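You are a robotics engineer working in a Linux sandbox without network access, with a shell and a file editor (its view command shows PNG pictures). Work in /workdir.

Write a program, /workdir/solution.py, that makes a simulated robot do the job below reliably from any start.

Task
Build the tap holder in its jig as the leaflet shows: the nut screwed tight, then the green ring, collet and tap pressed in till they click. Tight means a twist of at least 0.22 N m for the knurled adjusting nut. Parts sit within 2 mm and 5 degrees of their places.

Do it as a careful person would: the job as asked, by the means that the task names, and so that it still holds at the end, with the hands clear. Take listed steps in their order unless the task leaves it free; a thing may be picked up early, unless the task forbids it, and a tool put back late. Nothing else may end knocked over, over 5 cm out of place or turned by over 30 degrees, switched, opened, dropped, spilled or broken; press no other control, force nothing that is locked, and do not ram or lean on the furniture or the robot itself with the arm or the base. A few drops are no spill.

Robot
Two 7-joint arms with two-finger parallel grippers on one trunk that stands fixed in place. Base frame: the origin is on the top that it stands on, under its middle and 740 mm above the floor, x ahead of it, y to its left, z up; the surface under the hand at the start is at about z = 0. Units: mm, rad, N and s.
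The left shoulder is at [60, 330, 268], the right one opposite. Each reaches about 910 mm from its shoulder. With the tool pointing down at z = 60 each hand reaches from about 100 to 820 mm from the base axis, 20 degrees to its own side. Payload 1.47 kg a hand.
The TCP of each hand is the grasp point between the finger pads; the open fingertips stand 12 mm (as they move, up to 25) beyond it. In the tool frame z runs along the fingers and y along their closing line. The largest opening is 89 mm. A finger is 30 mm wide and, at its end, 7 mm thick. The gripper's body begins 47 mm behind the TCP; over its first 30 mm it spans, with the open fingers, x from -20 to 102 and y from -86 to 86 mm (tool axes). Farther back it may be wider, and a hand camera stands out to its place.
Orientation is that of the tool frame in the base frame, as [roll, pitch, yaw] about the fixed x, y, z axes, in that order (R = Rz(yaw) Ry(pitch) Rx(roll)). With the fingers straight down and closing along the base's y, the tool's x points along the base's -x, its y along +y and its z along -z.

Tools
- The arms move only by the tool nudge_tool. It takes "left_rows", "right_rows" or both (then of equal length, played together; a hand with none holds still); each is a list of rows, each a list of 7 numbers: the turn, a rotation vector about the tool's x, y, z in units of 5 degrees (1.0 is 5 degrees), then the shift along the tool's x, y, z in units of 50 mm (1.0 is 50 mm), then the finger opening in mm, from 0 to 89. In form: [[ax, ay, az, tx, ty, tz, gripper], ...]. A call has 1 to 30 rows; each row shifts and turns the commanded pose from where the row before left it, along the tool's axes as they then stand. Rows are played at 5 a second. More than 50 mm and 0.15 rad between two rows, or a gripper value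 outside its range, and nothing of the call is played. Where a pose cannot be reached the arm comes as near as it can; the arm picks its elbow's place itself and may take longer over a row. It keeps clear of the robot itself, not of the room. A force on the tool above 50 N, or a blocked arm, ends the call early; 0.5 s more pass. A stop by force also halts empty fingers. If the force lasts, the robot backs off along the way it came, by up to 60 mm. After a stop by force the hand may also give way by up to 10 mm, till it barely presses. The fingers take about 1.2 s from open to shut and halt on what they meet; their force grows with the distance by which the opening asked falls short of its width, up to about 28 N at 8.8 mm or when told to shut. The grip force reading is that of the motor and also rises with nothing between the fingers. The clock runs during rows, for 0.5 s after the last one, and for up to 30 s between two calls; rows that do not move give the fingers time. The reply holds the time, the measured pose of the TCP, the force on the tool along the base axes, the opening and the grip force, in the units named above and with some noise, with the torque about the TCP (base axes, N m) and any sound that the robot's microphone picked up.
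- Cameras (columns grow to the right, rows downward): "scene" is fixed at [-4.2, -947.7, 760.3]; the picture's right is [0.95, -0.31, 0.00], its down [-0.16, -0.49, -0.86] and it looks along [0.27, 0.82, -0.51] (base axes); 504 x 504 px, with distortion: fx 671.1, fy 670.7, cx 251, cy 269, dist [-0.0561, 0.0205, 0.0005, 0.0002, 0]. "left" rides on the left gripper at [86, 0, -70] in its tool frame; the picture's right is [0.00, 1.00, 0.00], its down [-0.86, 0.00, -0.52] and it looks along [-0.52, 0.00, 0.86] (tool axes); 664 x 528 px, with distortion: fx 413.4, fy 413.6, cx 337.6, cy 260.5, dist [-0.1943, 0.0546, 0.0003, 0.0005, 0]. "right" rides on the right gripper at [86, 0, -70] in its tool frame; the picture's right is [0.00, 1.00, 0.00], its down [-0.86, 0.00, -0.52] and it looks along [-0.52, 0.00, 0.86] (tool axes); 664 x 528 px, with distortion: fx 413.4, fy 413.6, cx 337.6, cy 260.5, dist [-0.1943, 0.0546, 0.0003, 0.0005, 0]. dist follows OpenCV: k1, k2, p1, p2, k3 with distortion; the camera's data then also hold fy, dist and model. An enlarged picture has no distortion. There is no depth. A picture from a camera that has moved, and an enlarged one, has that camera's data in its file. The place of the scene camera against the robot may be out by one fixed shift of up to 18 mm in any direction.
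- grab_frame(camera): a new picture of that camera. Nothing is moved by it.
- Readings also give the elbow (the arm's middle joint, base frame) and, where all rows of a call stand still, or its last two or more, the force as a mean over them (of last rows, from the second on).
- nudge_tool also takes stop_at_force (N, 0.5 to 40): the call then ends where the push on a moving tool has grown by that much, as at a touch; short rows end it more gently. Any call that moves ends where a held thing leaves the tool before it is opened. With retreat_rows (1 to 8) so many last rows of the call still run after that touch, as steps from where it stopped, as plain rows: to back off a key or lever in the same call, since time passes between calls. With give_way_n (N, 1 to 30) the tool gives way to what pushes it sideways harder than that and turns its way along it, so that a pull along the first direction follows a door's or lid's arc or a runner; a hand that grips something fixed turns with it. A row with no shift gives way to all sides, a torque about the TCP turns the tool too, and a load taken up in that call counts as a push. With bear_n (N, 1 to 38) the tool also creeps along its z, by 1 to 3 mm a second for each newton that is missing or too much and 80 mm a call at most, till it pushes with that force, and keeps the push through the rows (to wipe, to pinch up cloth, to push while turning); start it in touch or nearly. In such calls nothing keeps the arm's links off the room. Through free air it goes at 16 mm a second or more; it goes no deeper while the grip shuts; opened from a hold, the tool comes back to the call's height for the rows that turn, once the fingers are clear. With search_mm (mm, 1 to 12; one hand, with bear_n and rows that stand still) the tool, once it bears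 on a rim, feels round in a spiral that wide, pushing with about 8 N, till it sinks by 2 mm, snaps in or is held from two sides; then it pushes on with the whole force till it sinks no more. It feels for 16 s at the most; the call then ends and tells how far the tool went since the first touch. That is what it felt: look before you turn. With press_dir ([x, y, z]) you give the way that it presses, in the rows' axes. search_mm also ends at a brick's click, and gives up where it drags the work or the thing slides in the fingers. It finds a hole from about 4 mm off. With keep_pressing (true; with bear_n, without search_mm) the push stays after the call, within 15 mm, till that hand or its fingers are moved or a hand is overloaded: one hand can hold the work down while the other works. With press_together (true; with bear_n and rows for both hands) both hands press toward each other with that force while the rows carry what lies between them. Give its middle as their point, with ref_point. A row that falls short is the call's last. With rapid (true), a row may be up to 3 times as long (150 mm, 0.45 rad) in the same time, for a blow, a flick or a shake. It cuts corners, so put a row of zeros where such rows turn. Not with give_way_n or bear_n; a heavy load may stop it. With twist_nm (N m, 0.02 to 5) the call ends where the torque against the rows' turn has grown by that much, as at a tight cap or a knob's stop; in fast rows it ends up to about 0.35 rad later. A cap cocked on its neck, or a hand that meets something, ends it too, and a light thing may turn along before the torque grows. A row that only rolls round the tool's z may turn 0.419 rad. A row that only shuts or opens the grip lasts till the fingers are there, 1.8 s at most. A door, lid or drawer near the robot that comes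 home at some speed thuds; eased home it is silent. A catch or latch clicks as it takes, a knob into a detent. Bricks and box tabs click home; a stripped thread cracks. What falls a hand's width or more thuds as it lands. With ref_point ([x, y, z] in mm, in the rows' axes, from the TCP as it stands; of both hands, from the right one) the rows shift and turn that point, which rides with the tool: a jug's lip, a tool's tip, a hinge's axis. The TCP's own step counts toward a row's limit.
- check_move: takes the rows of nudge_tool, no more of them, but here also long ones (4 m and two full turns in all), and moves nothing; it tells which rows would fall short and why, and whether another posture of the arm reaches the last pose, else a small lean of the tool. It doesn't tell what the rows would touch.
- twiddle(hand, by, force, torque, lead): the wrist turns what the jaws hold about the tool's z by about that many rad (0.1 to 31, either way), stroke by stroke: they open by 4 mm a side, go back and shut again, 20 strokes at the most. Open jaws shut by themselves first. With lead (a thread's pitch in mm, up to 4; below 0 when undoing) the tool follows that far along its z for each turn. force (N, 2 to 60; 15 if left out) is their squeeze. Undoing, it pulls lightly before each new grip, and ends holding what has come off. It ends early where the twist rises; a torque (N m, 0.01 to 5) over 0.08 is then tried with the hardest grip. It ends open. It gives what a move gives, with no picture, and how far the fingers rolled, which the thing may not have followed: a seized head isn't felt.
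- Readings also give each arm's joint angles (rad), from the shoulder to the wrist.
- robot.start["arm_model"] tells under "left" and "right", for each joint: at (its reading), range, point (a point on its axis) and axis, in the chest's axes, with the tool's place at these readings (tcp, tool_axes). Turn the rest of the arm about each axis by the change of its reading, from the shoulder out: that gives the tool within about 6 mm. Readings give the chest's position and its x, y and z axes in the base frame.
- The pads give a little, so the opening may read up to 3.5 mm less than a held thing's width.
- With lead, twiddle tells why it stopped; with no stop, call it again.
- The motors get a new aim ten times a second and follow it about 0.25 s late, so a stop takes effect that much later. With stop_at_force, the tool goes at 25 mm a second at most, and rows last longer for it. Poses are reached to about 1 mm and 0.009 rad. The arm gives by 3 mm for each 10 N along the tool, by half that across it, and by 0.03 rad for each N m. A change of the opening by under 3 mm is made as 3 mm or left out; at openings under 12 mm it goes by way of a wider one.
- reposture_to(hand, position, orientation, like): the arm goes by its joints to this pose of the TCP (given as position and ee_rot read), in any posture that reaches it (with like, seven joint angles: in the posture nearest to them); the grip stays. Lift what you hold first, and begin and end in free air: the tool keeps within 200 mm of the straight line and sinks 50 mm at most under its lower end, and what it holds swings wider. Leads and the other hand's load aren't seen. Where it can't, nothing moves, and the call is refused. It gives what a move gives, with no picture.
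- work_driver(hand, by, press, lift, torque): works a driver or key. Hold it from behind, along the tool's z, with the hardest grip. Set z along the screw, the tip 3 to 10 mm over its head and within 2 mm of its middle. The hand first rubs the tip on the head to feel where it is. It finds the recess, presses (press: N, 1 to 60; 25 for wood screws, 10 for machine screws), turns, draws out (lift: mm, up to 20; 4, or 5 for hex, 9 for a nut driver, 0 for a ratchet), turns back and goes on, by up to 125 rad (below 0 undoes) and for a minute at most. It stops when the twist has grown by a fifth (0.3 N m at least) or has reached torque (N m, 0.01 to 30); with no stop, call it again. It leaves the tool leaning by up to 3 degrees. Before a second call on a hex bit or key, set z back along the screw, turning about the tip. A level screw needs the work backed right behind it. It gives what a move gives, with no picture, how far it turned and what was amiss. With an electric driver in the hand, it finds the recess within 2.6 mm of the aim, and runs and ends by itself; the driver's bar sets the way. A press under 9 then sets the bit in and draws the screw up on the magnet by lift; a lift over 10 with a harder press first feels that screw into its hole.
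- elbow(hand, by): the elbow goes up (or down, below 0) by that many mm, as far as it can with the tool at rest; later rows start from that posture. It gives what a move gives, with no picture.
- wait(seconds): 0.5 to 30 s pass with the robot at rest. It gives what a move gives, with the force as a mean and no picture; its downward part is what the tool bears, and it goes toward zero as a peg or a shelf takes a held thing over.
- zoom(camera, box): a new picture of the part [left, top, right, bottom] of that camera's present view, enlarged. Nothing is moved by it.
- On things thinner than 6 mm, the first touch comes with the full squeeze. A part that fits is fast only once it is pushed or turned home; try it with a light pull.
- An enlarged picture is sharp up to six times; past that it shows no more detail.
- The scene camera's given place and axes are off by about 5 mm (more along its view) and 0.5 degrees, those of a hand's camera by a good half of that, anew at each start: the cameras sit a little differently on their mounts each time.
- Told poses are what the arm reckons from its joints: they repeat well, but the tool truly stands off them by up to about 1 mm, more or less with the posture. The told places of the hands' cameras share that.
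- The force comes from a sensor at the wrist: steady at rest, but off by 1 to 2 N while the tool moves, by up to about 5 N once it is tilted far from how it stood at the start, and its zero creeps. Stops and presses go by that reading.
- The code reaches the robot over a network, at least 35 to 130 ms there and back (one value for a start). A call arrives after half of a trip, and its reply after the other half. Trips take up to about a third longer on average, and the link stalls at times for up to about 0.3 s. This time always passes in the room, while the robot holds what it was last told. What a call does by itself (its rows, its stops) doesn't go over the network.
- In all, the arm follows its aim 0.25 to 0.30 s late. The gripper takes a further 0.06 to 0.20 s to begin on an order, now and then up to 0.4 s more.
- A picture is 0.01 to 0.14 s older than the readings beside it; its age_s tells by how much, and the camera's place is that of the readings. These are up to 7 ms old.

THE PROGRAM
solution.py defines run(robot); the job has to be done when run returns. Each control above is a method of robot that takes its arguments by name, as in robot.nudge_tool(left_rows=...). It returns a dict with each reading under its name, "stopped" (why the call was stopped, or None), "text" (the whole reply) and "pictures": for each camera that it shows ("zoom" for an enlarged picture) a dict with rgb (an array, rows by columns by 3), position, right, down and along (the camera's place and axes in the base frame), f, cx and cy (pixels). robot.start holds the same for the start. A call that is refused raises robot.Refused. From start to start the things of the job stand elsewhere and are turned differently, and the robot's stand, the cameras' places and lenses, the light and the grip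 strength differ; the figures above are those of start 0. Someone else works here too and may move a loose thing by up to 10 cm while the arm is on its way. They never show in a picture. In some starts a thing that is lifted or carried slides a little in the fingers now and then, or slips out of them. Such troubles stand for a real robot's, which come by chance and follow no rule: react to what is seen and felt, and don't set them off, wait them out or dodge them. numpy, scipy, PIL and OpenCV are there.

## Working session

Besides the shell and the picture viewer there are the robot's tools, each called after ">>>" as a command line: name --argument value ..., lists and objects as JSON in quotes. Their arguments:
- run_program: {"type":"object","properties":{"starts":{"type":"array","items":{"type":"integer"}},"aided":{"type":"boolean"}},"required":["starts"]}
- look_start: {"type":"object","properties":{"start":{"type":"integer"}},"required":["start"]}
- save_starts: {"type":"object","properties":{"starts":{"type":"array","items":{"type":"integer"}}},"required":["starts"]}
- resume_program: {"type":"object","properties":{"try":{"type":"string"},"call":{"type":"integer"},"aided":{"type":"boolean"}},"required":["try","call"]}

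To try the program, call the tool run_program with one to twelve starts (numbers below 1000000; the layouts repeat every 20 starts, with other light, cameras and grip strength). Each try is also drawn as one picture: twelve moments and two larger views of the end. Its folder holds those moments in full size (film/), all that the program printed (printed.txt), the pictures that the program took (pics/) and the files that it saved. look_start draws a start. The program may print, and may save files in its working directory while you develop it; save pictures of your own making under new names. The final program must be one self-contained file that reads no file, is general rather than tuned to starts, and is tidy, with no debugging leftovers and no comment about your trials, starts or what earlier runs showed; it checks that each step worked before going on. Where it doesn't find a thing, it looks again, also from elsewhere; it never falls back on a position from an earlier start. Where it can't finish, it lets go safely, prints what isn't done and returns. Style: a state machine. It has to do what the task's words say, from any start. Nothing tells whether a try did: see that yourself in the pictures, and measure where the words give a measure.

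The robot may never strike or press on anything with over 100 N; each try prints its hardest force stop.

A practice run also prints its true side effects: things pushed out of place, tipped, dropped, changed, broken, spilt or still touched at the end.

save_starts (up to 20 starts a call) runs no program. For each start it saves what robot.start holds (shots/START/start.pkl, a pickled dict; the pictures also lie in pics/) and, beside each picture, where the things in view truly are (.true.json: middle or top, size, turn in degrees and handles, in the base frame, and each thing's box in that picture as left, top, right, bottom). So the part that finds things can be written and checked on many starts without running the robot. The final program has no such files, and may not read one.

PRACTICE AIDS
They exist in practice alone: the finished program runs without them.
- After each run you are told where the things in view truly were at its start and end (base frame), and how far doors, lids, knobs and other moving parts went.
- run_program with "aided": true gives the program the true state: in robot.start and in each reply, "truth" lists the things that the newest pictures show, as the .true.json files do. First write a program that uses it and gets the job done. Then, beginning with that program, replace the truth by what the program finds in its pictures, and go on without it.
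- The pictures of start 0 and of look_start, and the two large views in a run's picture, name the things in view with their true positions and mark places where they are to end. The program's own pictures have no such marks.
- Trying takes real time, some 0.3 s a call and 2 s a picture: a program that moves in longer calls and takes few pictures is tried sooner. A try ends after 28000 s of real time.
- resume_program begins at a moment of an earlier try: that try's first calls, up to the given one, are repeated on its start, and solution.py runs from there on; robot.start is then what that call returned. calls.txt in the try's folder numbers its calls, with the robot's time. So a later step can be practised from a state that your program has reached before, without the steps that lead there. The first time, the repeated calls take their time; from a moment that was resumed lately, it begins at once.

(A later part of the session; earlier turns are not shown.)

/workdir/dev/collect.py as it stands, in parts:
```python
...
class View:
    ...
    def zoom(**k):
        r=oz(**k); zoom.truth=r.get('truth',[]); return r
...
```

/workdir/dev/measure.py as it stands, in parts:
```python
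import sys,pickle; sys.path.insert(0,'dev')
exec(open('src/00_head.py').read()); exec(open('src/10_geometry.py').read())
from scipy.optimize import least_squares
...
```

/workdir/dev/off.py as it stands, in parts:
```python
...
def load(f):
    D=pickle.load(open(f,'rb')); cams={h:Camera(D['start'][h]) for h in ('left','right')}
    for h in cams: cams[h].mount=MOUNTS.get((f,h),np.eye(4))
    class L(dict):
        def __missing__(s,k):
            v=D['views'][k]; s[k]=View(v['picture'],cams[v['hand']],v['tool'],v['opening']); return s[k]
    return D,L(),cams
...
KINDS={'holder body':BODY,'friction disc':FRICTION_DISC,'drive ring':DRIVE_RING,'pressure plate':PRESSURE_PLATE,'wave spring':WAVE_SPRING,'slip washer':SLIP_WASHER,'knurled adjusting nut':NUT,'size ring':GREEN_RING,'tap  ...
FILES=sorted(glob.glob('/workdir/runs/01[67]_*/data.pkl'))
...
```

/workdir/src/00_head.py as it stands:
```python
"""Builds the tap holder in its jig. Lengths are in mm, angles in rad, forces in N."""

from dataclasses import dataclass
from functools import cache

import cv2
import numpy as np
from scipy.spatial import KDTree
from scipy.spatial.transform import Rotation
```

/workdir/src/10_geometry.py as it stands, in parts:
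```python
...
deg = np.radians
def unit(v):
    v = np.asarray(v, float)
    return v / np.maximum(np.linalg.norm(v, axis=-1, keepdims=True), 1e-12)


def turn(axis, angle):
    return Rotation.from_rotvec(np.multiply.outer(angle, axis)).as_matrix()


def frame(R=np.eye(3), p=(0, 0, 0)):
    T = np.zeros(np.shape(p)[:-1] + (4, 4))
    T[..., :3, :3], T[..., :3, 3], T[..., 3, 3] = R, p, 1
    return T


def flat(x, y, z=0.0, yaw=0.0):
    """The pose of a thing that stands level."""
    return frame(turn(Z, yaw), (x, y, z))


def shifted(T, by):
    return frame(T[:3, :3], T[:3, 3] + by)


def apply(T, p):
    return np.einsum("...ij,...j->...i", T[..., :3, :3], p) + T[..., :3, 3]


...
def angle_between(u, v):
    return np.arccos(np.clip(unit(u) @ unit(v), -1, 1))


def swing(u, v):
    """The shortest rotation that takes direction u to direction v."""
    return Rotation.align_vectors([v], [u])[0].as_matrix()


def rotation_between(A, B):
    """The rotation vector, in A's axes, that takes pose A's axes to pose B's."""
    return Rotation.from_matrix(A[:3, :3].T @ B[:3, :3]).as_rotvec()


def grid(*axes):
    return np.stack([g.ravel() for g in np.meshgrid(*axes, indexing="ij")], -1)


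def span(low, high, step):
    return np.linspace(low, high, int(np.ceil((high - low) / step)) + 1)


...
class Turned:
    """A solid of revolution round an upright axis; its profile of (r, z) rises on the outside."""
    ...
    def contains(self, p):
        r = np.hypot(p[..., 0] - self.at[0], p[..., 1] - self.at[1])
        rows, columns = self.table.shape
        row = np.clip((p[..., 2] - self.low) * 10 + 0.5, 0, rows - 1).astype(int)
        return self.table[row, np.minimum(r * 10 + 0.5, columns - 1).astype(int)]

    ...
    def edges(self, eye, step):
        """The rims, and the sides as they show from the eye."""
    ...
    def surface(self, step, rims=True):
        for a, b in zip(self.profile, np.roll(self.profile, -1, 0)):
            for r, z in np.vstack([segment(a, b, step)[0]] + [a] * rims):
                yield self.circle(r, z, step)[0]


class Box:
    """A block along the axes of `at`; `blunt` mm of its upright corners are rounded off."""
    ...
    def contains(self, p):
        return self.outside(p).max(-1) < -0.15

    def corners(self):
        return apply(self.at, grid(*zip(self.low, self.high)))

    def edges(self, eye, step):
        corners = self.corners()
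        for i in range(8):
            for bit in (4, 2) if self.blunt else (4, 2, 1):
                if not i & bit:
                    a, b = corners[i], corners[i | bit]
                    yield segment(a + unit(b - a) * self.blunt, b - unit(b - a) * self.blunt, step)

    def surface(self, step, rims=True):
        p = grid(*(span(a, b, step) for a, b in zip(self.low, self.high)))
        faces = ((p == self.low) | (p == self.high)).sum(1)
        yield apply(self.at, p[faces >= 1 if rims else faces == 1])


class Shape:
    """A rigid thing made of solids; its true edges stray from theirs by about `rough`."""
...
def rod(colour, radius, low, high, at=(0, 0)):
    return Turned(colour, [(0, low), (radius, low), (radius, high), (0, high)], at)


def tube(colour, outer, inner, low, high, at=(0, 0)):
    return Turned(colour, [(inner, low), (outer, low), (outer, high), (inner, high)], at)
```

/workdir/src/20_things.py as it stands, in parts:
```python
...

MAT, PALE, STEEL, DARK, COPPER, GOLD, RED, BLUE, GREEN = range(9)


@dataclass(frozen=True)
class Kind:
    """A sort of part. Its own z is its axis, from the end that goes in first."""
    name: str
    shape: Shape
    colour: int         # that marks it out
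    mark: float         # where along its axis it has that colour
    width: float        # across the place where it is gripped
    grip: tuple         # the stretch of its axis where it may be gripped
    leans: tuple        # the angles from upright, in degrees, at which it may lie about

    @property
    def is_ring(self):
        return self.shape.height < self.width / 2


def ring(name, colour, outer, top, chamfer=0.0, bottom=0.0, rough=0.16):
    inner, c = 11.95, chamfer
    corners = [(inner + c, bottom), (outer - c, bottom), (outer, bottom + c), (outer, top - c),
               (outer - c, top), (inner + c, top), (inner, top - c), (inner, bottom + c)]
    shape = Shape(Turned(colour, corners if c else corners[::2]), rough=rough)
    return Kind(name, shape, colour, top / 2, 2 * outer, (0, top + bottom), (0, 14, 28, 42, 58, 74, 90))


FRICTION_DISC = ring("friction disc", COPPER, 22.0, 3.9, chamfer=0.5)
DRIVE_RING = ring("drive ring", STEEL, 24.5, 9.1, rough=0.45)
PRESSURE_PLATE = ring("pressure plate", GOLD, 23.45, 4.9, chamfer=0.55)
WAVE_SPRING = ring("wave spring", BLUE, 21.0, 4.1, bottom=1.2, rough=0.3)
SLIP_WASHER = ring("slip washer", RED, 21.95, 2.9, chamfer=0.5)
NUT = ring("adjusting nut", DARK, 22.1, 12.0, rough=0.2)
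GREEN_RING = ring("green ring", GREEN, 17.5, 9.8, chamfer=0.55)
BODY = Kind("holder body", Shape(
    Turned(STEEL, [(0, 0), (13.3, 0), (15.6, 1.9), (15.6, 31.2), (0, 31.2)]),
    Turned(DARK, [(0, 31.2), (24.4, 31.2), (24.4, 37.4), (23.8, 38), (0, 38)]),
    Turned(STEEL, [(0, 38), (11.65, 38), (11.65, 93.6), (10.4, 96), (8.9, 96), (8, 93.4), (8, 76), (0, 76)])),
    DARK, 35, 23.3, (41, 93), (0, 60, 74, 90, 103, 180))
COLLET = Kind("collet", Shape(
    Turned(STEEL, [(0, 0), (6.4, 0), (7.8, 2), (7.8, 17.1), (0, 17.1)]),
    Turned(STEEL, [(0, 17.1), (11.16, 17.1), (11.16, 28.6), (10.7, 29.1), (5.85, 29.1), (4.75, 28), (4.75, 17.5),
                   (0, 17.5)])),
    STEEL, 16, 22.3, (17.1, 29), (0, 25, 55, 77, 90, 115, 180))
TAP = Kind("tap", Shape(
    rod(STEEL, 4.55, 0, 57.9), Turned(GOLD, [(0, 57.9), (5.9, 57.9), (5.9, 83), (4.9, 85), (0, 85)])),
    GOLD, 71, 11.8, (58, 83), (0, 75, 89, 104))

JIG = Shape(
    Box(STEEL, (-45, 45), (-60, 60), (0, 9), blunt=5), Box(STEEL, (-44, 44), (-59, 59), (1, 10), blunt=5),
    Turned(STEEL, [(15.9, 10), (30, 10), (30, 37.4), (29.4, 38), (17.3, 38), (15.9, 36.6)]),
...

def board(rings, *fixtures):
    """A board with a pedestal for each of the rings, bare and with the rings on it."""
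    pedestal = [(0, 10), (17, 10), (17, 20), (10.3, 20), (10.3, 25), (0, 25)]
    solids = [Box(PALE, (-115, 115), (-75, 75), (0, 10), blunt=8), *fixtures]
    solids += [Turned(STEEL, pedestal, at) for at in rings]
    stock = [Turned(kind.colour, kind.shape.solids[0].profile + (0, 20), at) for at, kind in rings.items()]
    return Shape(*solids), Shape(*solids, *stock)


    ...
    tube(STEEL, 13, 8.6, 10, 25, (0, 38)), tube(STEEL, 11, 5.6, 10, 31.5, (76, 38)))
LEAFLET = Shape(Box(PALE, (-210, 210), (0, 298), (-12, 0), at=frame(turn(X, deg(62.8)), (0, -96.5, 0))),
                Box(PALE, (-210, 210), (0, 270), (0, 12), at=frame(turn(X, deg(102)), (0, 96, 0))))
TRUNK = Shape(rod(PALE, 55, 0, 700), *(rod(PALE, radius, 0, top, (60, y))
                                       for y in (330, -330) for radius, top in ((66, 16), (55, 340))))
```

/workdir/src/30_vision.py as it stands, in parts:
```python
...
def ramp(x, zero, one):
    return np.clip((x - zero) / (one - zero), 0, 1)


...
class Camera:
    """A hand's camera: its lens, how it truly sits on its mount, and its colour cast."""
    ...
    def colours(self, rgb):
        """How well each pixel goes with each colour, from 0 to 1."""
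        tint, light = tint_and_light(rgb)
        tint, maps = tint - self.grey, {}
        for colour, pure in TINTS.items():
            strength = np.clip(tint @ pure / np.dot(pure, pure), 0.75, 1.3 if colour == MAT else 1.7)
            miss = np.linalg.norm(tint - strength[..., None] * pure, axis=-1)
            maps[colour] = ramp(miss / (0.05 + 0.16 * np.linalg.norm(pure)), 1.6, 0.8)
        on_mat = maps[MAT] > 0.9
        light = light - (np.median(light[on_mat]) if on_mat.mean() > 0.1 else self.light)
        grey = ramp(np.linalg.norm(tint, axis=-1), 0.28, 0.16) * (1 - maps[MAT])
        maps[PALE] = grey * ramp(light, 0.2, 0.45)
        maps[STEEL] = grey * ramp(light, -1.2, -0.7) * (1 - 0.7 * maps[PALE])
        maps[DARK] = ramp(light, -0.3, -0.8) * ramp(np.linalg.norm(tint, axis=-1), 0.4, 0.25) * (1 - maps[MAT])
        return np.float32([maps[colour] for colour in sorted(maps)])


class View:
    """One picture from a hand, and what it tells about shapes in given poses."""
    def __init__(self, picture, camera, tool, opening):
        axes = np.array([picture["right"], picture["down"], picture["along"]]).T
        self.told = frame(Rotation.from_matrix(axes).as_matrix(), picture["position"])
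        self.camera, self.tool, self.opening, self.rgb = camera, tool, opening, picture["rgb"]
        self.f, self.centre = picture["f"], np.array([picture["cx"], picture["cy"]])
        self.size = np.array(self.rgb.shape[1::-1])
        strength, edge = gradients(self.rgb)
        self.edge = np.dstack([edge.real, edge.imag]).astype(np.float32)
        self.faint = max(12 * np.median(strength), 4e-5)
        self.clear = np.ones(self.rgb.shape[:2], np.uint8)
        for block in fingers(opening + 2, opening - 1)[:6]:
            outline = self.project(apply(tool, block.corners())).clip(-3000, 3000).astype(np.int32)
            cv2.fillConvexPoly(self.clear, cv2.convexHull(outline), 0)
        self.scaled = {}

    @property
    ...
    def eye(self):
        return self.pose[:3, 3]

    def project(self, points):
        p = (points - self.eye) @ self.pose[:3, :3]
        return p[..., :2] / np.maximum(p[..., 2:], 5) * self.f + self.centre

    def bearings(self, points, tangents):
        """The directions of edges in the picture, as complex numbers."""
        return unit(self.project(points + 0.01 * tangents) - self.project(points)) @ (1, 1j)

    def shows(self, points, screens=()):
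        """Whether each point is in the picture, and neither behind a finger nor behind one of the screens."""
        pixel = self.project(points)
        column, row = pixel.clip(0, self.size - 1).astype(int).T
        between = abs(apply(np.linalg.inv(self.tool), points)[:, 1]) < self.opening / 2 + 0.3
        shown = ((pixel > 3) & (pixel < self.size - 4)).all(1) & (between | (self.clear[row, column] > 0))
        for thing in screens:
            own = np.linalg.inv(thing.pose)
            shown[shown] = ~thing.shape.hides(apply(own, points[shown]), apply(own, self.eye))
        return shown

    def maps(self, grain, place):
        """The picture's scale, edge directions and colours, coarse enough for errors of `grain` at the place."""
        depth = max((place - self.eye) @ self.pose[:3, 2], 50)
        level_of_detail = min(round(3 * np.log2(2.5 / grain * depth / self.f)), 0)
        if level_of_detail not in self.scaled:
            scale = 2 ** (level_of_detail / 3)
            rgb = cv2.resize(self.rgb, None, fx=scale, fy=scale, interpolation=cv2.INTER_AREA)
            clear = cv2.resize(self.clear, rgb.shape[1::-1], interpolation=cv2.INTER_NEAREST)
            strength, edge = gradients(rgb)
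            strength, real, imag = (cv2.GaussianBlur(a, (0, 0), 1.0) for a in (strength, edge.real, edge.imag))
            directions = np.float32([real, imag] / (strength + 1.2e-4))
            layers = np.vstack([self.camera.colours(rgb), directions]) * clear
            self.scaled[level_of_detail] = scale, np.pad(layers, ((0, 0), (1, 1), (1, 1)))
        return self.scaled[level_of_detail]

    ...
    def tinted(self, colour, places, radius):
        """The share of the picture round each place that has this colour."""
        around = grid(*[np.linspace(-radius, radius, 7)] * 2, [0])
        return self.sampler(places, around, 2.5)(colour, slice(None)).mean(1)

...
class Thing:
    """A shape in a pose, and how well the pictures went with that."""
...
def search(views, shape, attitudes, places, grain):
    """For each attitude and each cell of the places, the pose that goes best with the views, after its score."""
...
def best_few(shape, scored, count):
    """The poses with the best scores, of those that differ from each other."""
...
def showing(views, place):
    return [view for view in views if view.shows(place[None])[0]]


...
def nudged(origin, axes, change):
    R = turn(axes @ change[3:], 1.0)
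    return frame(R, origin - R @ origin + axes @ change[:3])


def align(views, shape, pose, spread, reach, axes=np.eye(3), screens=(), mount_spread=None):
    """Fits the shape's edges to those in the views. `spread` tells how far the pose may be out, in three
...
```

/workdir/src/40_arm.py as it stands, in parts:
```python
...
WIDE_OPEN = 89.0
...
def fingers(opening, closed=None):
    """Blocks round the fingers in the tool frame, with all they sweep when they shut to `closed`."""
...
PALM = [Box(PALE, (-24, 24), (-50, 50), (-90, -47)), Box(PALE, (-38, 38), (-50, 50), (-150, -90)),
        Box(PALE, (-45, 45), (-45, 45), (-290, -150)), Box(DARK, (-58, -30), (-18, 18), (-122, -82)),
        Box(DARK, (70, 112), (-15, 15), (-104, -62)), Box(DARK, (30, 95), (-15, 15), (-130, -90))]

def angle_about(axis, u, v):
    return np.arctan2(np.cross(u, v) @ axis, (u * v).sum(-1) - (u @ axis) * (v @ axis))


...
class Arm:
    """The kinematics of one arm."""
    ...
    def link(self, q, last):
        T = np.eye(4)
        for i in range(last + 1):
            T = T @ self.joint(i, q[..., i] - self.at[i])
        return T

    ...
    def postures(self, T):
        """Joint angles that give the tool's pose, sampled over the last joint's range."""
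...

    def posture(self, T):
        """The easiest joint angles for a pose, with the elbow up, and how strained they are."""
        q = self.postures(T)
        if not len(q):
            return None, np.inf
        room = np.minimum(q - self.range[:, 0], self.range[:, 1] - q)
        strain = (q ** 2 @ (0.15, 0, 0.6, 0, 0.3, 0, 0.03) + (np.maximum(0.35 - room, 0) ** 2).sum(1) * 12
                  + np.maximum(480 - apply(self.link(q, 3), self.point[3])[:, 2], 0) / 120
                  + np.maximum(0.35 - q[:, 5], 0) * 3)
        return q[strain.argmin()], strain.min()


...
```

```bash
cd /workdir && python3 - <<'E'
s=open('src/00_head.py').read()
s='''"""Builds the tap holder in its jig. Lengths are in mm, angles in rad, forces in N."""

from copy import copy
from dataclasses import dataclass
from enum import Enum, auto
from functools import cache
from itertools import islice

import cv2
import numpy as np
from scipy.spatial import KDTree
from scipy.spatial.transform import Rotation

'''
open('src/00_head.py','w').write(s)

s=open('src/10_geometry.py').read()
s=s.replace('''def apply(T, p):''','''def raised(T, height):
    return shifted(T, Z * max(height - T[2, 3], 0))


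def about(origin, R):
    """A rotation round a point."""
    return frame(R, origin - R @ origin)


def apply(T, p):''')
s=s.replace('''def grid(*axes):''','''def between(A, B, step, sweep):
    """Poses on the straight way from A to B, at most `step` and `sweep` apart; B is the last."""
    spin, shift = rotation_between(A, B), B[:3, 3] - A[:3, 3]
    count = int(np.ceil(max(np.linalg.norm(shift) / step, np.linalg.norm(spin) / sweep, 0.5)))
    shares = np.arange(1, count + 1) / count
    return list(frame(A[:3, :3] @ turn(spin, shares), A[:3, 3] + np.outer(shares, shift)))


def grid(*axes):''')
s=s.replace('''    return Rotation.align_vectors([v], [u])[0].as_matrix()''','''    return turn(unit(np.cross(u, v)), angle_between(u, v))''')
open('src/10_geometry.py','w').write(s)

s=open('src/20_things.py').read()
s=s.replace("MAT, PALE, STEEL, DARK, COPPER, GOLD, RED, BLUE, GREEN = range(9)","MAT, PALE, STEEL, SHINY, DARK, COPPER, GOLD, RED, BLUE, GREEN = range(10)")
s=s.replace('ring("drive ring", STEEL','ring("drive ring", SHINY')
a=s.index('BODY = '); b=s.index('JIG = ')
s=s[:a]+s[a:b].replace('STEEL','SHINY')+s[b:]
s=s.replace('''
JIG = Shape(''','''PLAINEST_FIRST = [BODY, SLIP_WASHER, WAVE_SPRING, GREEN_RING, FRICTION_DISC, PRESSURE_PLATE, TAP, NUT, DRIVE_RING,
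                  COLLET]
KIND_OF = {kind.shape: kind for kind in PLAINEST_FIRST}

SHAFT_END = Shape(Turned(SHINY, [(0, 70), (11.65, 70), *BODY.shape.solids[2].profile[2:]]))
JIG = Shape(''')
a=s.index('def board('); b=s.index('LEAFLET = ')
s=s[:a]+'''@dataclass(frozen=True)
class Board:
    """A board's shape, bare and with its parts on it, and the places made for these."""
    bare: Shape
    full: Shape
    stations: list


def board(stations, *fixtures):
    pedestal = [(0, 10), (17, 10), (17, 20), (10.3, 20), (10.3, 25), (0, 25)]
    rings = [(kind, place[:2]) for kind, place in stations if kind.is_ring]
    solids = [Box(PALE, (-115, 115), (-75, 75), (0, 10), blunt=8), *fixtures]
    solids += [Turned(STEEL, pedestal, at) for _, at in rings]
    stock = [Turned(kind.colour, kind.shape.solids[0].profile + (0, 20), at) for kind, at in rings]
    return Board(Shape(*solids), Shape(*solids, *stock), stations)


BOARDS = [
    board([(FRICTION_DISC, (-76, -38, 20)), (FRICTION_DISC, (-76, 38, 20)), (DRIVE_RING, (0, -38, 20)),
           (WAVE_SPRING, (0, 38, 20)), (SLIP_WASHER, (76, 38, 20))], tube(STEEL, 21.3, 17.7, 10, 20.7, (76, -38))),
    board([(NUT, (-76, -38, 20)), (PRESSURE_PLATE, (0, -38, 20)), (WAVE_SPRING, (76, -38, 20)), (TAP, (76, 38, 10))],
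          rod(STEEL, 10.5, 10, 15, (-76, 38)), tube(STEEL, 13, 8.6, 10, 25, (0, 38)),
          tube(STEEL, 11, 5.6, 10, 31.5, (76, 38)))]
'''+s[b:]
open('src/20_things.py','w').write(s)

s=open('src/30_vision.py').read()
s=s.replace('''        maps[DARK] =''','''        maps[SHINY] = grey
        maps[DARK] =''')
s=s.replace('''        self.clear = np.ones(self.rgb.shape[:2], np.uint8)
        for block in fingers(opening + 2, opening - 1)[:6]:
            outline = self.project(apply(tool, block.corners())).clip(-3000, 3000).astype(np.int32)
            cv2.fillConvexPoly(self.clear, cv2.convexHull(outline), 0)
        self.scaled = {}
''','''        self.clear = np.ones(self.rgb.shape[:2], np.float32)
        for block in fingers(opening + 2, opening - 1)[:6]:
            cv2.fillConvexPoly(self.clear, self.outline(apply(tool, block.corners())), 0)
        self.scaled = {}
''')
s=s.replace('''    def bearings(self, points, tangents):''','''    def outline(self, points):
        return cv2.convexHull(self.project(points).clip(-3000, 3000).astype(np.int32))

    def apart_from(self, things, colour):
        """This view, less what could be taken for a part of the colour. Low flat tops still count by half."""
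        view = copy(self)
        view.clear, view.scaled = self.clear.copy(), {}
        for thing in things:
            band = 4 + int((3 + 0.024 * thing.shape.size) * self.f / np.linalg.norm(thing.centre - self.eye))
            for solid in thing.shape.solids:
                if colour in (solid.colour, SHINY) or thing.shape in (LEAFLET, TRUNK):
                    points = apply(thing.pose, np.vstack(list(solid.surface(12.0))))
                    blot, outline = np.ones_like(self.clear), self.outline(points)
                    cv2.fillConvexPoly(blot, outline, 0.5 if points[:, 2].max() < 10.1 else 0)
                    cv2.polylines(blot, [outline], True, 0, band)
                    view.clear = np.minimum(view.clear, blot)
        return view

    def bearings(self, points, tangents):''')
s=s.replace('''            layers = np.vstack([self.camera.colours(rgb), directions]) * clear
''','''            layers = np.vstack([self.camera.colours(rgb) * clear, directions * (clear > 0)])
''')
s=s.replace('''    R = turn(axes @ change[3:], 1.0)
    return frame(R, origin - R @ origin + axes @ change[:3])''','''    return shifted(about(origin, turn(axes @ change[3:], 1.0)), axes @ change[:3])''')
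s=s.replace('''        between = abs(apply(np.linalg.inv(self.tool), points)[:, 1]) < self.opening / 2 + 0.3
        shown = ((pixel > 3) & (pixel < self.size - 4)).all(1) & (between | (self.clear[row, column] > 0))''','''        past_fingers = (abs(apply(np.linalg.inv(self.tool), points)[:, 1]) < self.opening / 2 + 0.3) | (
            self.fingers[row, column] == 0)
        shown = ((pixel > 3) & (pixel < self.size - 4)).all(1) & past_fingers''')
s=s.replace('''        self.clear = np.ones(self.rgb.shape[:2], np.float32)
        for block in fingers(opening + 2, opening - 1)[:6]:
            cv2.fillConvexPoly(self.clear, self.outline(apply(tool, block.corners())), 0)
        self.scaled = {}
''','''        self.fingers = np.zeros(self.rgb.shape[:2], np.float32)
        for block in fingers(opening + 2, opening - 1)[:6]:
            cv2.fillConvexPoly(self.fingers, self.outline(apply(tool, block.corners())), 1)
        self.clear, self.scaled = 1 - self.fingers, {}
''')
open('src/30_vision.py','w').write(s)

s=open('src/40_arm.py').read()
s=s.replace('''def angle_about(axis''','''def bulk(opening, closed=None):
    """The low and high corners of the hand's blocks, with the fingertips cut short and room round the rest."""
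    low, high = np.array([(block.low, block.high) for block in fingers(opening, closed) + PALM]).transpose(1, 0, 2)
    high[:2, 2] -= 2
    margin = np.repeat([0, 1, 2, 3, 6], [2, 2, 2, 2, len(PALM)])[:, None]
    return low - margin, high + margin


def angle_about(axis''')
a=s.index('    def posture(self, T):')
s=s[:a]+'''    def posture(self, T, like=None):
        """The easiest joint angles for a pose, with the elbow up, and how strained they are."""
        q = self.postures(T)
        if not len(q):
            return None, np.inf
        room = np.minimum(q - self.range[:, 0], self.range[:, 1] - q)
        strain = (q ** 2 @ (0.15, 0, 0.6, 0, 0.3, 0, 0.03) + (np.maximum(0.35 - room, 0) ** 2).sum(1) * 12
                  + np.maximum(480 - apply(self.link(q, 3), self.point[3])[:, 2], 0) / 120
                  + np.maximum(0.35 - q[:, 5], 0) * 3)
        best = (strain + (0 if like is None else 3 * ((q - like) ** 2).sum(1))).argmin()
        return q[best], strain[best]


class Trouble(Exception):
    """A move went wrong, or the held part has left the fingers."""


class Hand:
    """One arm with its gripper and camera."""

    def __init__(self, robot, name):
        self.robot, self.name, self.side = robot, name, 1 if name == "left" else -1
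        self.arm = Arm(robot.start["arm_model"][name], np.array(robot.start["chest position"]))
        self.camera = Camera(robot.start["pictures"][name])
        self.sounds = ""
        self.read(robot.start)
        self.aim, self.opening, self.held_width = self.pose, WIDE_OPEN, None

    def read(self, reply):
        def own(key):
            return np.array(reply[f"{self.name}_{key}"], float)

        self.pose = frame(Rotation.from_euler("xyz", own("ee_rot")).as_matrix(), own("position"))
        self.q, self.width = own("joint angles"), float(own("grip_width"))
        self.stopped = reply.get("stopped") or ""
        self.sounds += str(reply.get("heard") or "")

    def call(self, control, aim=None, **arguments):
        """Runs a control of the robot that is to end at `aim`."""
        self.read(getattr(self.robot, control)(**arguments))
        arrived = aim is not None and not self.stopped and self.is_at(aim, 2.5)
        self.aim = aim if arrived else self.pose
        if self.held_width is not None and self.width < self.held_width - 4:
            self.held_width = None
            raise Trouble("the part left the fingers")

    def is_at(self, T, within):
        off, turned = T[:3, 3] - self.pose[:3, 3], rotation_between(self.pose, T)
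        return np.linalg.norm(off) < within and np.linalg.norm(turned) < within / 80

    def rows(self, poses):
        return [[*(rotation_between(a, b) / deg(5)).tolist(), *((b - a)[:3, 3] @ a[:3, :3] / 50).tolist(), self.opening]
                for a, b in zip([self.aim, *poses], poses)]

    def way(self, goals, step, sweep):
        return [pose for a, b in zip([self.aim, *goals], goals) for pose in between(a, b, step, sweep)]

    def move(self, *goals, step=40.0, sweep=0.14, **guard):
        """Goes through the poses in straight lines; tells whether it got there without the guard stopping it."""
        poses = self.way(goals, step, sweep)
        for first in range(0, len(poses), 30):
            leg = poses[first:first + 30]
            self.call("nudge_tool", leg[-1], **{f"{self.name}_rows": self.rows(leg)}, **guard)
            if self.stopped and guard:
                return False
            if self.stopped or not self.is_at(leg[-1], 12):
                raise Trouble(self.stopped or "the arm fell short")
        return True

    def can_move(self, *goals):
        rows = self.rows(self.way(goals, 400.0, 1.0))
        return "fall short" not in self.robot.check_move(**{f"{self.name}_rows": rows})["text"]

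    def shift(self, by, **how):
        return self.move(shifted(self.aim, by), **how)

    def settle(self, goal):
        """Goes to a pose, and takes out what the arm is then off by."""
        self.move(goal, step=15.0)
        for _ in range(4):
            off = goal[:3, 3] - self.pose[:3, 3]
            if np.linalg.norm(off * (1, 1, 0.3)) < 0.35:
                break
            self.shift(0.8 * off)

    def advance(self, direction, distance, force=4.0, step=1.5):
        """Feels its way ahead till something stands firm; gives the distance that was left."""
        end = self.pose[:3, 3] + direction * distance
        for _ in range(8):
            arrived = self.shift(direction * distance, step=step, stop_at_force=force)
            distance, before = (end - self.pose[:3, 3]) @ direction, distance
            if arrived or distance < 0.3 or distance > before - 0.6:
                break
        return distance

    def grip(self, opening):
        self.opening, self.held_width = float(min(opening, WIDE_OPEN)), None
        self.move(self.aim)

    def reposture(self, T, q):
        try:
            self.call("reposture_to", T, hand=self.name, position=T[:3, 3].tolist(), like=q.tolist(),
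                      orientation=Rotation.from_matrix(T[:3, :3]).as_euler("xyz").tolist())
        except self.robot.Refused:
            return False
        if self.stopped:
            raise Trouble(self.stopped)
        return True

    def look(self, target=None, radius=None):
        """A picture of all that lies within the radius of the target, or of the whole view."""
        box = self.camera.box(self.pose, target, radius)
        picture = self.robot.zoom(camera=self.name, box=box)["pictures"]["zoom"]
        return View(picture, self.camera, self.pose, self.width)
'''
open('src/40_arm.py','w').write(s)
E
cat > src/50_bench.py <<'E'


# ---------------------------------------------------------------- the bench

TABLE = np.array([400.0, 0, 0])

# How far a pose may be out, in three shifts and three turns.
ROUGH = np.array([3, 3, 3, 0.15, 0.15, 0.15])
CLOSE = np.array([2, 2, 0.7, 0.02, 0.02, 0.02])
SLIDING = np.array([10, 10, 0, 0, 0, 0.1])


def attitudes_of(kind, lean, grain):
    """The ways in which a part may rest at this lean, with its mark at the origin; and the mark's height."""
    R = turn(Y, deg(lean))
    count = 1 + int(np.sin(deg(lean)) * np.pi * kind.shape.size / grain / (3.2 if kind.is_ring else 2))
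    turned = turn(Z, np.arange(count) * 2 * np.pi / count) @ R
    return frame(turned, -turned @ Z * kind.mark), -((kind.shape.cloud(4.0) - Z * kind.mark) @ R[2]).min()


def best_of(things):
    return max(things, key=lambda thing: thing.quality, default=None)


def is_sure(thing):
    return thing is not None and thing.outline > 0.42 and thing.colour > 0.35


class Bench:
    """What is known of the things on the table."""

    def __init__(self):
        self.furniture = {TRUNK: Thing(TRUNK, np.eye(4))}
        self.loose, self.built, self.false_leads = [], [], []

    def things(self, but=None):
        return [thing for thing in (*self.furniture.values(), *self.loose, *self.built) if thing is not but]

    def near(self, place, radius, but=None):
        return [thing for thing in self.things(but)
                if np.linalg.norm((thing.cloud(12.0) - place)[:, :2], axis=1).min() < radius]

    def cloud(self, step, but=None):
        return np.vstack([thing.cloud(step) for thing in self.things(but)])

    def sightings(self, kind):
        return [thing for thing in self.loose if thing.shape is kind.shape]

    def place_furniture(self, views, shape, look, yaws, reach, grain):
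        """Finds a piece of furniture: where it last stood, or else anywhere by the way it looks at first."""
        def fitted(model, pose):
            return align(showing(views, apply(pose, model.middle)) or views, model, pose, SLIDING, grain * 1.3)

        best = fitted(shape, self.furniture[shape].pose) if shape in self.furniture else None
        if not is_sure(best):
            places = TABLE + grid(span(*reach, grain), span(-480, 480, grain), [0])
            places = places[np.any([view.shows(places) & (view.tinted(MAT, places, 30) < 0.3) for view in views], 0)]
            scored = search(views, look, [flat(0, 0, 0, yaw) for yaw in yaws], places, grain)
            best = best_of(fitted(look, pose) for pose in best_few(look, scored, 6))
        if is_sure(best):
            self.furniture[shape] = Thing(shape, best.pose, best.outline, best.colour)

    def find_furniture(self, overhead, ahead):
        self.place_furniture(ahead, LEAFLET, LEAFLET, span(-2.7, -0.45, 0.05), (0, 380), 9)
        self.place_furniture(overhead, JIG, JIG, span(-np.pi / 2, np.pi / 2, 0.13)[1:], (-280, 200), 5)
        for each in BOARDS:
            self.place_furniture(overhead, each.bare, each.full, span(-np.pi, np.pi, 0.1)[1:], (-280, 200), 7)
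        return len(self.furniture) == 3 + len(BOARDS)

    def ground(self, around, reach, grain):
        """The places round a point on which a part may rest."""
        places = around * (1, 1, 0) + grid(span(-reach[0], reach[0], grain), span(-reach[1], reach[1], grain), [0])
        cloud, levels = self.cloud(8.0), [places]
        for height in (10, 20, 38):
            support = KDTree(cloud[abs(cloud[:, 2] - height) < 1.5] * (1, 1, 0))
            levels.append(places[support.query(places, distance_upper_bound=10)[0] < 10] + Z * height)
        return np.vstack(levels + [self.furniture[JIG].pose[:3, 3] + np.outer(span(15, 125, grain), Z)])

    def clashes(self, thing, others):
        """Whether the thing would take up the room of the table or of one of the others."""
        core = apply(thing.pose, thing.shape.core())
        inside = core[:, 2] < -1
        for other in others:
            if np.linalg.norm(other.centre - thing.centre) < 0.7 * (other.shape.size + thing.shape.size):
                inside |= other.shape.contains(apply(np.linalg.inv(other.pose), core))
        return inside.mean() > 0.25

    def candidates(self, kind, views, ground, grain, others):
        """The poses on the ground that go best with the views, each after its score."""
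        scored = []
        for lean in kind.leans:
            attitudes, height = attitudes_of(kind, lean, grain)
            places = ground + Z * height
            places = places[np.any([view.tinted(kind.colour, places, 0.35 * kind.width) > 0.15 for view in views], 0)]
            scored += search(views, kind.shape, attitudes, places, grain)
        scored.sort(key=lambda s: -s[0])
        return list(islice((s for s in scored if not self.clashes(Thing(kind.shape, s[1]), others)), 150))

    def is_new(self, kind, place):
        known = [thing.centre for thing in self.sightings(kind)] + [p for k, p in self.false_leads if k is kind]
        return all(np.linalg.norm((place - other)[:2]) > 20 for other in known)

    def at_station(self, kind, views):
        """A part of this kind that stands at its place on a board."""
        poses = [self.furniture[each.bare].pose @ flat(*place) for each in BOARDS if each.bare in self.furniture
                 for owner, place in each.stations if owner is kind]
        best = best_of(align(showing(views, pose[:3, 3]), kind.shape, pose, CLOSE, 3.0)
                       for pose in poses if self.is_new(kind, pose[:3, 3]))
        return best if best and best.outline > 0.3 and best.colour > 0.4 else None

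    def spot(self, kind, views):
        """The likeliest sign of a part of this kind among what the known things don't account for."""
        others = self.things()
        fresh = [view.apart_from(others, kind.colour) for view in views]
        for score, pose in self.candidates(kind, fresh, self.ground(TABLE, (330, 620), 2.5), 2.5, others):
            lead = Thing(kind.shape, pose, score)
            if score > (0.35 if kind.colour == SHINY else 0.5) and self.is_new(kind, lead.centre):
                fit = align(showing(views, lead.centre), kind.shape, pose, ROUGH, 3.5)
                return fit if is_sure(fit) else lead
        return None

    def take_stock(self, views, wanted):
        """Notes where those of the wanted parts seem to be whose places aren't known."""
        for find in (self.at_station, self.spot):
            for kind in PLAINEST_FIRST:
                for _ in range(wanted.count(kind) - len(self.sightings(kind))):
                    lead = find(kind, views)
                    self.loose += [lead] if lead else []

    def make_out(self, lead, views, reach):
        """Puts the exact pose of a part in place of the lead, from close views; gives None if it isn't there."""
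        kind = KIND_OF[lead.shape]
        others = [thing for thing in self.near(lead.centre, reach + 60, lead) if thing not in self.loose or is_sure(thing)]
        ground = self.ground(lead.centre, [reach + kind.shape.size / 4] * 2, 2.0)
        poses = best_few(kind.shape, self.candidates(kind, views, ground, 2.0, others), 8)
        fits = [align(views, kind.shape, pose, ROUGH, 3.0) for pose in (lead.pose, *poses)]
        best = best_of(fit for fit in fits if not self.clashes(fit, others))
        best = best and align(views, kind.shape, best.pose, ROUGH, 1.5, screens=others)
        if not is_sure(best):
            return None
        self.loose[self.loose.index(lead)] = best
        return best
E
sed -i 's/^@dataclass\nclass Thing/XX/' src/30_vision.py && python3 - <<'E'
s=open('/workdir/src/30_vision.py').read()
s=s.replace('@dataclass\nclass Thing:','@dataclass(eq=False)\nclass Thing:')
open('/workdir/src/30_vision.py','w').write(s)
E
cat > dev/t_bench.py <<'E'
exec(open('/workdir/dev/off.py').read())
N={LEAFLET:'leaflet',JIG:'jig',BOARDS[0].bare:'ring board',BOARDS[1].bare:'fittings board'}
def bench(f,D):
    B=Bench(); F=pickle.load(open('/workdir/dev/furn%s.pkl'%f[23:25],'rb')); B.furniture.update({k:Thing(k,F[n]) for k,n in N.items()})
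    tr=[x for x in D['truth'] if x['name']=='leaflet'][0]; B.furniture[LEAFLET]=Thing(LEAFLET,flat(*tr['centre'][:2],0,deg(tr['yaw'])))
    return B
if __name__=='__main__':
  for f in [FILES[int(i)] for i in sys.argv[1:]]:
    D,V,cams=load(f); tiles=[V['tile_%s%d'%(h,k)] for h in cams for k in (0,1)]
    if not os.path.exists('/workdir/dev/furn%s.pkl'%f[23:25]):
        B=Bench(); B.find_furniture(tiles,tiles); B.furniture[LEAFLET]=B.furniture[TRUNK]; pickle.dump({N[k]:v.pose for k,v in B.furniture.items() if k in N},open('/workdir/dev/furn%s.pkl'%f[23:25],'wb'))
    B=bench(f,D); t=time.time()
    oc=B.candidates
    def cand(kind,*a):
        r=oc(kind,*a); tr=min((x for x in D['truth'] if KINDS.get(x['name']) is kind),key=lambda x:0)
        d=[np.linalg.norm((apply(p,kind.shape.middle)-tr['centre'])[:2]) for s,p in r]
        print('   ',kind.name,'true %.2f false %.2f'%(max([s for (s,p),e in zip(r,d) if e<15]+[0]),max([s for (s,p),e in zip(r,d) if e>30]+[0])),[apply(p,kind.shape.middle).round() for (s,p),e in zip(r,d) if e>30][:1]); return r
    B.candidates=cand
    B.take_stock(tiles,PLAINEST_FIRST+[WAVE_SPRING,FRICTION_DISC])
    print(f[23:25],'t %.1f'%(time.time()-t),' '.join('%s:%.0f(%.2f,%.2f)'%(KIND_OF[b.shape].name[:3],min(np.linalg.norm(b.centre-x['centre']) for x in D['truth'] if KINDS.get(x['name']) is KIND_OF[b.shape]),b.outline,b.colour) for b in B.loose))
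E
(python3 dev/t_bench.py 0 1 2 3 > /tmp/a.txt 2>&1 &  python3 dev/t_bench.py 4 5 6 7 8 > /tmp/b.txt 2>&1; wait); cat /tmp/a.txt /tmp/b.txt
```

```text
    holder body true 0.48 false 0.52 [array([219., 212.,  22.])]
    green ring true 1.10 false 0.51 [array([302.,  92.,  28.])]
    collet true 0.42 false 0.67 [array([455., 121.,  10.])]
40 t 12.8 sli:1(0.88,0.85) wav:2(0.88,0.86) wav:1(0.80,0.84) fri:0(0.90,0.89) fri:1(0.89,0.87) pre:0(0.85,0.82) tap:1(0.60,0.78) adj:0(0.75,0.65) dri:1(0.46,1.00) hol:285(0.52,0.00) gre:0(0.83,0.94) col:342(0.49,0.77)
    holder body true 0.75 false 0.60 [array([290.,  72.,  48.])]
    green ring true 1.10 false 0.00 []
    collet true 0.63 false 0.45 [array([ 371., -305.,   21.])]
41 t 12.6 sli:1(0.89,0.89) wav:1(0.86,0.88) wav:1(0.86,0.85) fri:0(0.90,0.91) fri:0(0.89,0.91) pre:1(0.89,0.81) tap:1(0.61,0.82) adj:1(0.75,0.69) dri:2(0.49,1.00) hol:1(0.73,0.82) gre:1(0.88,1.00) col:7(0.63,0.00)
    holder body true 0.65 false 0.57 [array([292.,  72.,  48.])]
    green ring true 1.16 false 0.00 []
    collet true 0.00 false 0.69 [array([167., 606.,  16.])]
42 t 11.9 sli:1(0.89,0.88) wav:1(0.83,0.83) wav:2(0.77,0.88) fri:1(0.87,0.89) fri:1(0.85,0.88) pre:1(0.81,0.86) tap:1(0.41,0.89) adj:1(0.78,0.61) dri:2(0.43,1.00) hol:2(0.72,0.65) gre:1(0.82,1.00) col:1045(0.43,0.97)
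    holder body true 0.76 false 0.53 [array([188.,  98.,  37.])]
    green ring true 1.13 false 0.00 []
    collet true 0.54 false 0.35 [array([221.,  92.,  20.])]
45 t 11.7 sli:1(0.88,0.82) wav:2(0.83,0.87) wav:2(0.74,0.85) fri:1(0.87,0.92) fri:1(0.87,0.89) pre:1(0.80,0.84) tap:1(0.56,0.78) adj:1(0.71,0.64) dri:1(0.47,0.99) hol:1(0.67,0.78) gre:1(0.77,1.00) col:9(0.54,0.00)
    holder body true 0.71 false 0.54 [array([198.,  70.,  48.])]
    green ring true 1.10 false 0.00 []
    collet true 0.56 false 0.39 [array([281., 228.,  20.])]
47 t 12.5 sli:1(0.88,0.87) wav:2(0.88,0.87) wav:1(0.83,0.85) fri:0(0.86,0.90) fri:0(0.87,0.88) pre:1(0.86,0.85) tap:1(0.66,0.74) adj:1(0.78,0.68) dri:1(0.51,1.00) hol:1(0.72,0.74) gre:0(0.84,0.97) col:7(0.56,0.00)
    holder body true 0.89 false 0.61 [array([330.,  78.,  48.])]
    green ring true 1.06 false 0.00 []
    collet true 0.50 false 0.40 [array([ 286., -268.,   20.])]
53 t 12.4 sli:1(0.91,0.91) wav:1(0.89,0.90) wav:2(0.88,0.85) fri:0(0.88,0.91) fri:0(0.89,0.87) pre:1(0.84,0.85) tap:1(0.71,0.81) adj:0(0.84,0.62) dri:1(0.54,0.99) hol:1(0.78,0.68) gre:0(0.88,0.82) col:10(0.45,0.61)
    holder body true 0.80 false 0.54 [array([213., 113.,  37.])]
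    green ring true 1.03 false 0.00 []
    collet true 0.56 false 0.34 [array([ 244., -278.,   20.])]
54 t 12.5 sli:1(0.90,0.84) wav:1(0.86,0.89) wav:1(0.83,0.84) fri:0(0.88,0.89) fri:0(0.88,0.87) pre:0(0.85,0.87) tap:2(0.63,0.81) adj:1(0.77,0.67) dri:1(0.48,1.00) hol:1(0.79,0.68) gre:0(0.76,0.89) col:10(0.50,0.84)
    holder body true 0.79 false 0.56 [array([290., 110.,  48.])]
    green ring true 1.10 false 0.00 []
    collet true 0.53 false 0.35 [array([301., 242.,  20.])]
56 t 11.7 sli:1(0.89,0.86) wav:2(0.83,0.87) wav:1(0.84,0.84) fri:0(0.86,0.88) fri:0(0.84,0.89) pre:1(0.82,0.85) tap:1(0.66,0.81) adj:1(0.75,0.57) dri:1(0.45,1.00) hol:4(0.79,0.00) gre:2(0.85,0.92) col:3(0.53,0.00)
    holder body true 0.76 false 0.52 [array([ 322., -190.,   48.])]
    green ring true 1.02 false 0.00 []
    collet true 0.55 false 0.35 [array([ 269., -153.,   20.])]
58 t 11.5 sli:1(0.91,0.87) wav:2(0.86,0.87) wav:1(0.87,0.86) fri:1(0.90,0.89) fri:0(0.88,0.87) pre:1(0.86,0.87) tap:1(0.60,0.77) adj:1(0.78,0.60) dri:1(0.48,1.00) hol:1(0.74,0.83) gre:1(0.86,0.85) col:13(0.43,0.78)
```

```bash
cd /workdir && python3 - <<'E'
s=open('src/30_vision.py').read()
s=s.replace('''                    blot, outline = np.ones_like(self.clear), self.outline(points)
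                    cv2.fillConvexPoly(blot, outline, 0.5 if points[:, 2].max() < 10.1 else 0)
                    cv2.polylines(blot, [outline], True, 0, band)
''','''                    blot, outline, low = np.ones_like(self.clear), self.outline(points), points[:, 2].max() < 10.1
                    cv2.fillConvexPoly(blot, outline, 0.6 * low)
                    cv2.polylines(blot, [outline], True, 0.5 * low, band)
''').replace("directions * (clear > 0)]","directions * (clear > 0.5)]").replace("band = 4 + int((3 + 0.024 * thing.shape.size)","band = 3 + int((2 + 0.02 * thing.shape.size)")
open('src/30_vision.py','w').write(s)
s=open('src/50_bench.py').read()
a=s.index('        for score, pose in self.candidates(kind, fresh'); b=s.index('    def take_stock')
s=s[:a]+'''        scored = self.candidates(kind, fresh, self.ground(TABLE, (330, 550), 2.5), 2.5, others)
        scored = [(score, pose) for score, pose in scored
                  if score > 0.35 and self.is_new(kind, apply(pose, kind.shape.middle))]
        best = best_of(align(showing(views, apply(pose, kind.shape.middle)), kind.shape, pose, ROUGH, 3.5)
                       for pose in best_few(kind.shape, scored, 6))
        if is_sure(best) and best.outline > 0.55:
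            return best
        if scored and scored[0][0] > (0.35 if kind.colour == SHINY else 0.6):
            return Thing(kind.shape, scored[0][1])
        return None

'''+s[b:]
open('src/50_bench.py','w').write(s)
E
(python3 dev/t_bench.py 0 1 2 3 > /tmp/a.txt 2>&1 &  python3 dev/t_bench.py 4 5 6 7 8 > /tmp/b.txt 2>&1; wait); cat /tmp/a.txt /tmp/b.txt | grep -v "green ring" | sed 's/sli:.*dri/dri/'
```

```text
    holder body true 0.49 false 0.52 [array([219., 212.,  22.])]
    collet true 0.45 false 0.45 [array([279., 195.,  20.])]
40 t 13.4 dri:1(0.46,1.00) hol:3(0.56,0.70) gre:0(0.83,0.94) col:12(0.00,0.00)
    holder body true 0.75 false 0.60 [array([290.,  72.,  48.])]
    collet true 0.63 false 0.49 [array([ 371., -305.,   21.])]
41 t 12.9 dri:2(0.49,1.00) hol:1(0.73,0.82) gre:1(0.88,1.00) col:7(0.00,0.00)
    holder body true 0.66 false 0.57 [array([292.,  72.,  48.])]
    collet true 0.47 false 0.54 [array([601., 490.,  16.])]
42 t 12.8 dri:2(0.43,1.00) hol:2(0.72,0.65) gre:1(0.82,1.00) col:968(0.00,0.00)
    holder body true 0.76 false 0.53 [array([188.,  98.,  37.])]
    collet true 0.53 false 0.47 [array([ 289., -300.,   20.])]
45 t 12.4 dri:1(0.47,0.99) hol:1(0.67,0.78) gre:1(0.77,1.00) col:6(0.00,0.00)
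    holder body true 0.71 false 0.54 [array([198.,  70.,  48.])]
    collet true 0.57 false 0.42 [array([284., 207.,  20.])]
47 t 13.1 dri:1(0.51,1.00) hol:1(0.72,0.74) gre:0(0.85,0.97) col:7(0.00,0.00)
    holder body true 0.89 false 0.61 [array([330.,  78.,  48.])]
    collet true 0.51 false 0.49 [array([ 309., -170.,   20.])]
53 t 13.3 dri:1(0.54,0.99) hol:1(0.78,0.68) gre:0(0.88,0.82) col:10(0.00,0.00)
    holder body true 0.80 false 0.54 [array([213., 113.,  37.])]
    collet true 0.56 false 0.38 [array([286., 212.,  21.])]
54 t 13.6 dri:1(0.48,1.00) hol:1(0.79,0.68) gre:0(0.77,0.91) col:10(0.00,0.00)
    holder body true 0.79 false 0.56 [array([290., 110.,  48.])]
    collet true 0.53 false 0.42 [array([381.,   5.,  49.])]
56 t 12.8 dri:1(0.45,1.00) hol:1(0.70,0.67) gre:2(0.85,0.92) col:3(0.00,0.00)
    holder body true 0.76 false 0.52 [array([ 322., -190.,   48.])]
    collet true 0.54 false 0.45 [array([ 281., -218.,   20.])]
58 t 13.4 dri:1(0.48,1.00) hol:1(0.74,0.83) gre:1(0.85,0.88) col:1(0.59,0.68)
```

```bash
cd /workdir && python3 - <<'E'
s=open('src/30_vision.py').read()
a=s.index('    def apart_from('); b=s.index('    def bearings(')
s=s[:a]+'''    def apart_from(self, things, colour):
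        """This view, less what could be taken for a part of the colour. On a low flat top of such a colour,
        the colour counts only where there are edges."""
        known, rims, tops = np.zeros((3, *self.fingers.shape), np.float32)
        for thing in things:
            band = 3 + int((2 + 0.02 * thing.shape.size) * self.f / np.linalg.norm(thing.centre - self.eye))
            for solid in thing.shape.solids:
                if colour in (solid.colour, SHINY) or thing.shape in (LEAFLET, TRUNK):
                    points = apply(thing.pose, np.vstack(list(solid.surface(12.0))))
                    outline, low = self.outline(points), points[:, 2].max() < 10.1
                    cv2.fillConvexPoly(tops if low else known, outline, 1)
                    cv2.polylines(rims if low else known, [outline], True, 1, band)
        view = copy(self)
        view.edges_count, view.scaled = self.edges_count * (1 - known) * (1 - rims), {}
        busy = cv2.GaussianBlur(np.linalg.norm(self.edge, axis=-1) * view.edges_count, (0, 0), 5)
        view.colours_count = self.colours_count * (1 - known) * np.where(tops + rims, ramp(busy, 2e-4, 1.2e-3), 1)
        return view

'''+s[b:]
s=s.replace("        self.clear, self.scaled = 1 - self.fingers, {}\n","        self.colours_count = self.edges_count = 1 - self.fingers\n        self.scaled = {}\n")
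s=s.replace('''            clear = cv2.resize(self.clear, rgb.shape[1::-1], interpolation=cv2.INTER_NEAREST)
''','''            colours_count, edges_count = (cv2.resize(mask, rgb.shape[1::-1], interpolation=cv2.INTER_NEAREST)
                                          for mask in (self.colours_count, self.edges_count))
''').replace("self.camera.colours(rgb) * clear, directions * (clear > 0.5)]","self.camera.colours(rgb) * colours_count, directions * edges_count]")
open('src/30_vision.py','w').write(s)
E
(python3 dev/t_bench.py 0 1 2 3 > /tmp/a.txt 2>&1 &  python3 dev/t_bench.py 4 5 6 7 8 > /tmp/b.txt 2>&1; wait); cat /tmp/a.txt /tmp/b.txt | grep -v "green ring\|holder" | sed 's/sli:.*dri/dri/'
```

```text
    collet true 0.59 false 0.24 [array([323., 144.,  24.])]
40 t 10.7 dri:1(0.46,1.00) hol:3(0.56,0.70) gre:0(0.83,0.94) col:1(0.55,0.96)
    collet true 0.57 false 0.29 [array([ 367., -106.,   16.])]
41 t 9.9 dri:2(0.49,1.00) hol:1(0.73,0.82) gre:1(0.88,1.00) col:7(0.00,0.00)
    collet true 0.55 false 0.54 [array([601., 482.,  16.])]
42 t 9.8 dri:2(0.43,1.00) hol:2(0.72,0.65) gre:1(0.82,1.00) col:13(0.00,0.00)
    collet true 0.54 false 0.31 [array([555.,  39.,  11.])]
45 t 9.6 dri:1(0.47,0.99) hol:1(0.67,0.78) gre:1(0.77,1.00) col:9(0.00,0.00)
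    collet true 0.57 false 0.23 [array([294.,  88.,  21.])]
47 t 10.7 dri:1(0.51,1.00) hol:1(0.72,0.74) gre:0(0.85,0.97) col:7(0.00,0.00)
    collet true 0.52 false 0.29 [array([ 578., -251.,   11.])]
53 t 10.1 dri:1(0.54,0.99) hol:1(0.78,0.68) gre:0(0.88,0.82) col:12(0.00,0.00)
    collet true 0.56 false 0.26 [array([332., -51.,  26.])]
54 t 9.9 dri:1(0.48,1.00) hol:1(0.79,0.68) gre:0(0.77,0.91) col:10(0.00,0.00)
    collet true 0.51 false 0.22 [array([377.,  86.,  26.])]
56 t 9.6 dri:1(0.45,1.00) hol:1(0.70,0.67) gre:2(0.85,0.92) col:9(0.00,0.00)
    collet true 0.51 false 0.26 [array([365., 136.,  26.])]
58 t 9.8 dri:1(0.48,1.00) hol:1(0.74,0.83) gre:1(0.85,0.88) col:1(0.59,0.68)
```

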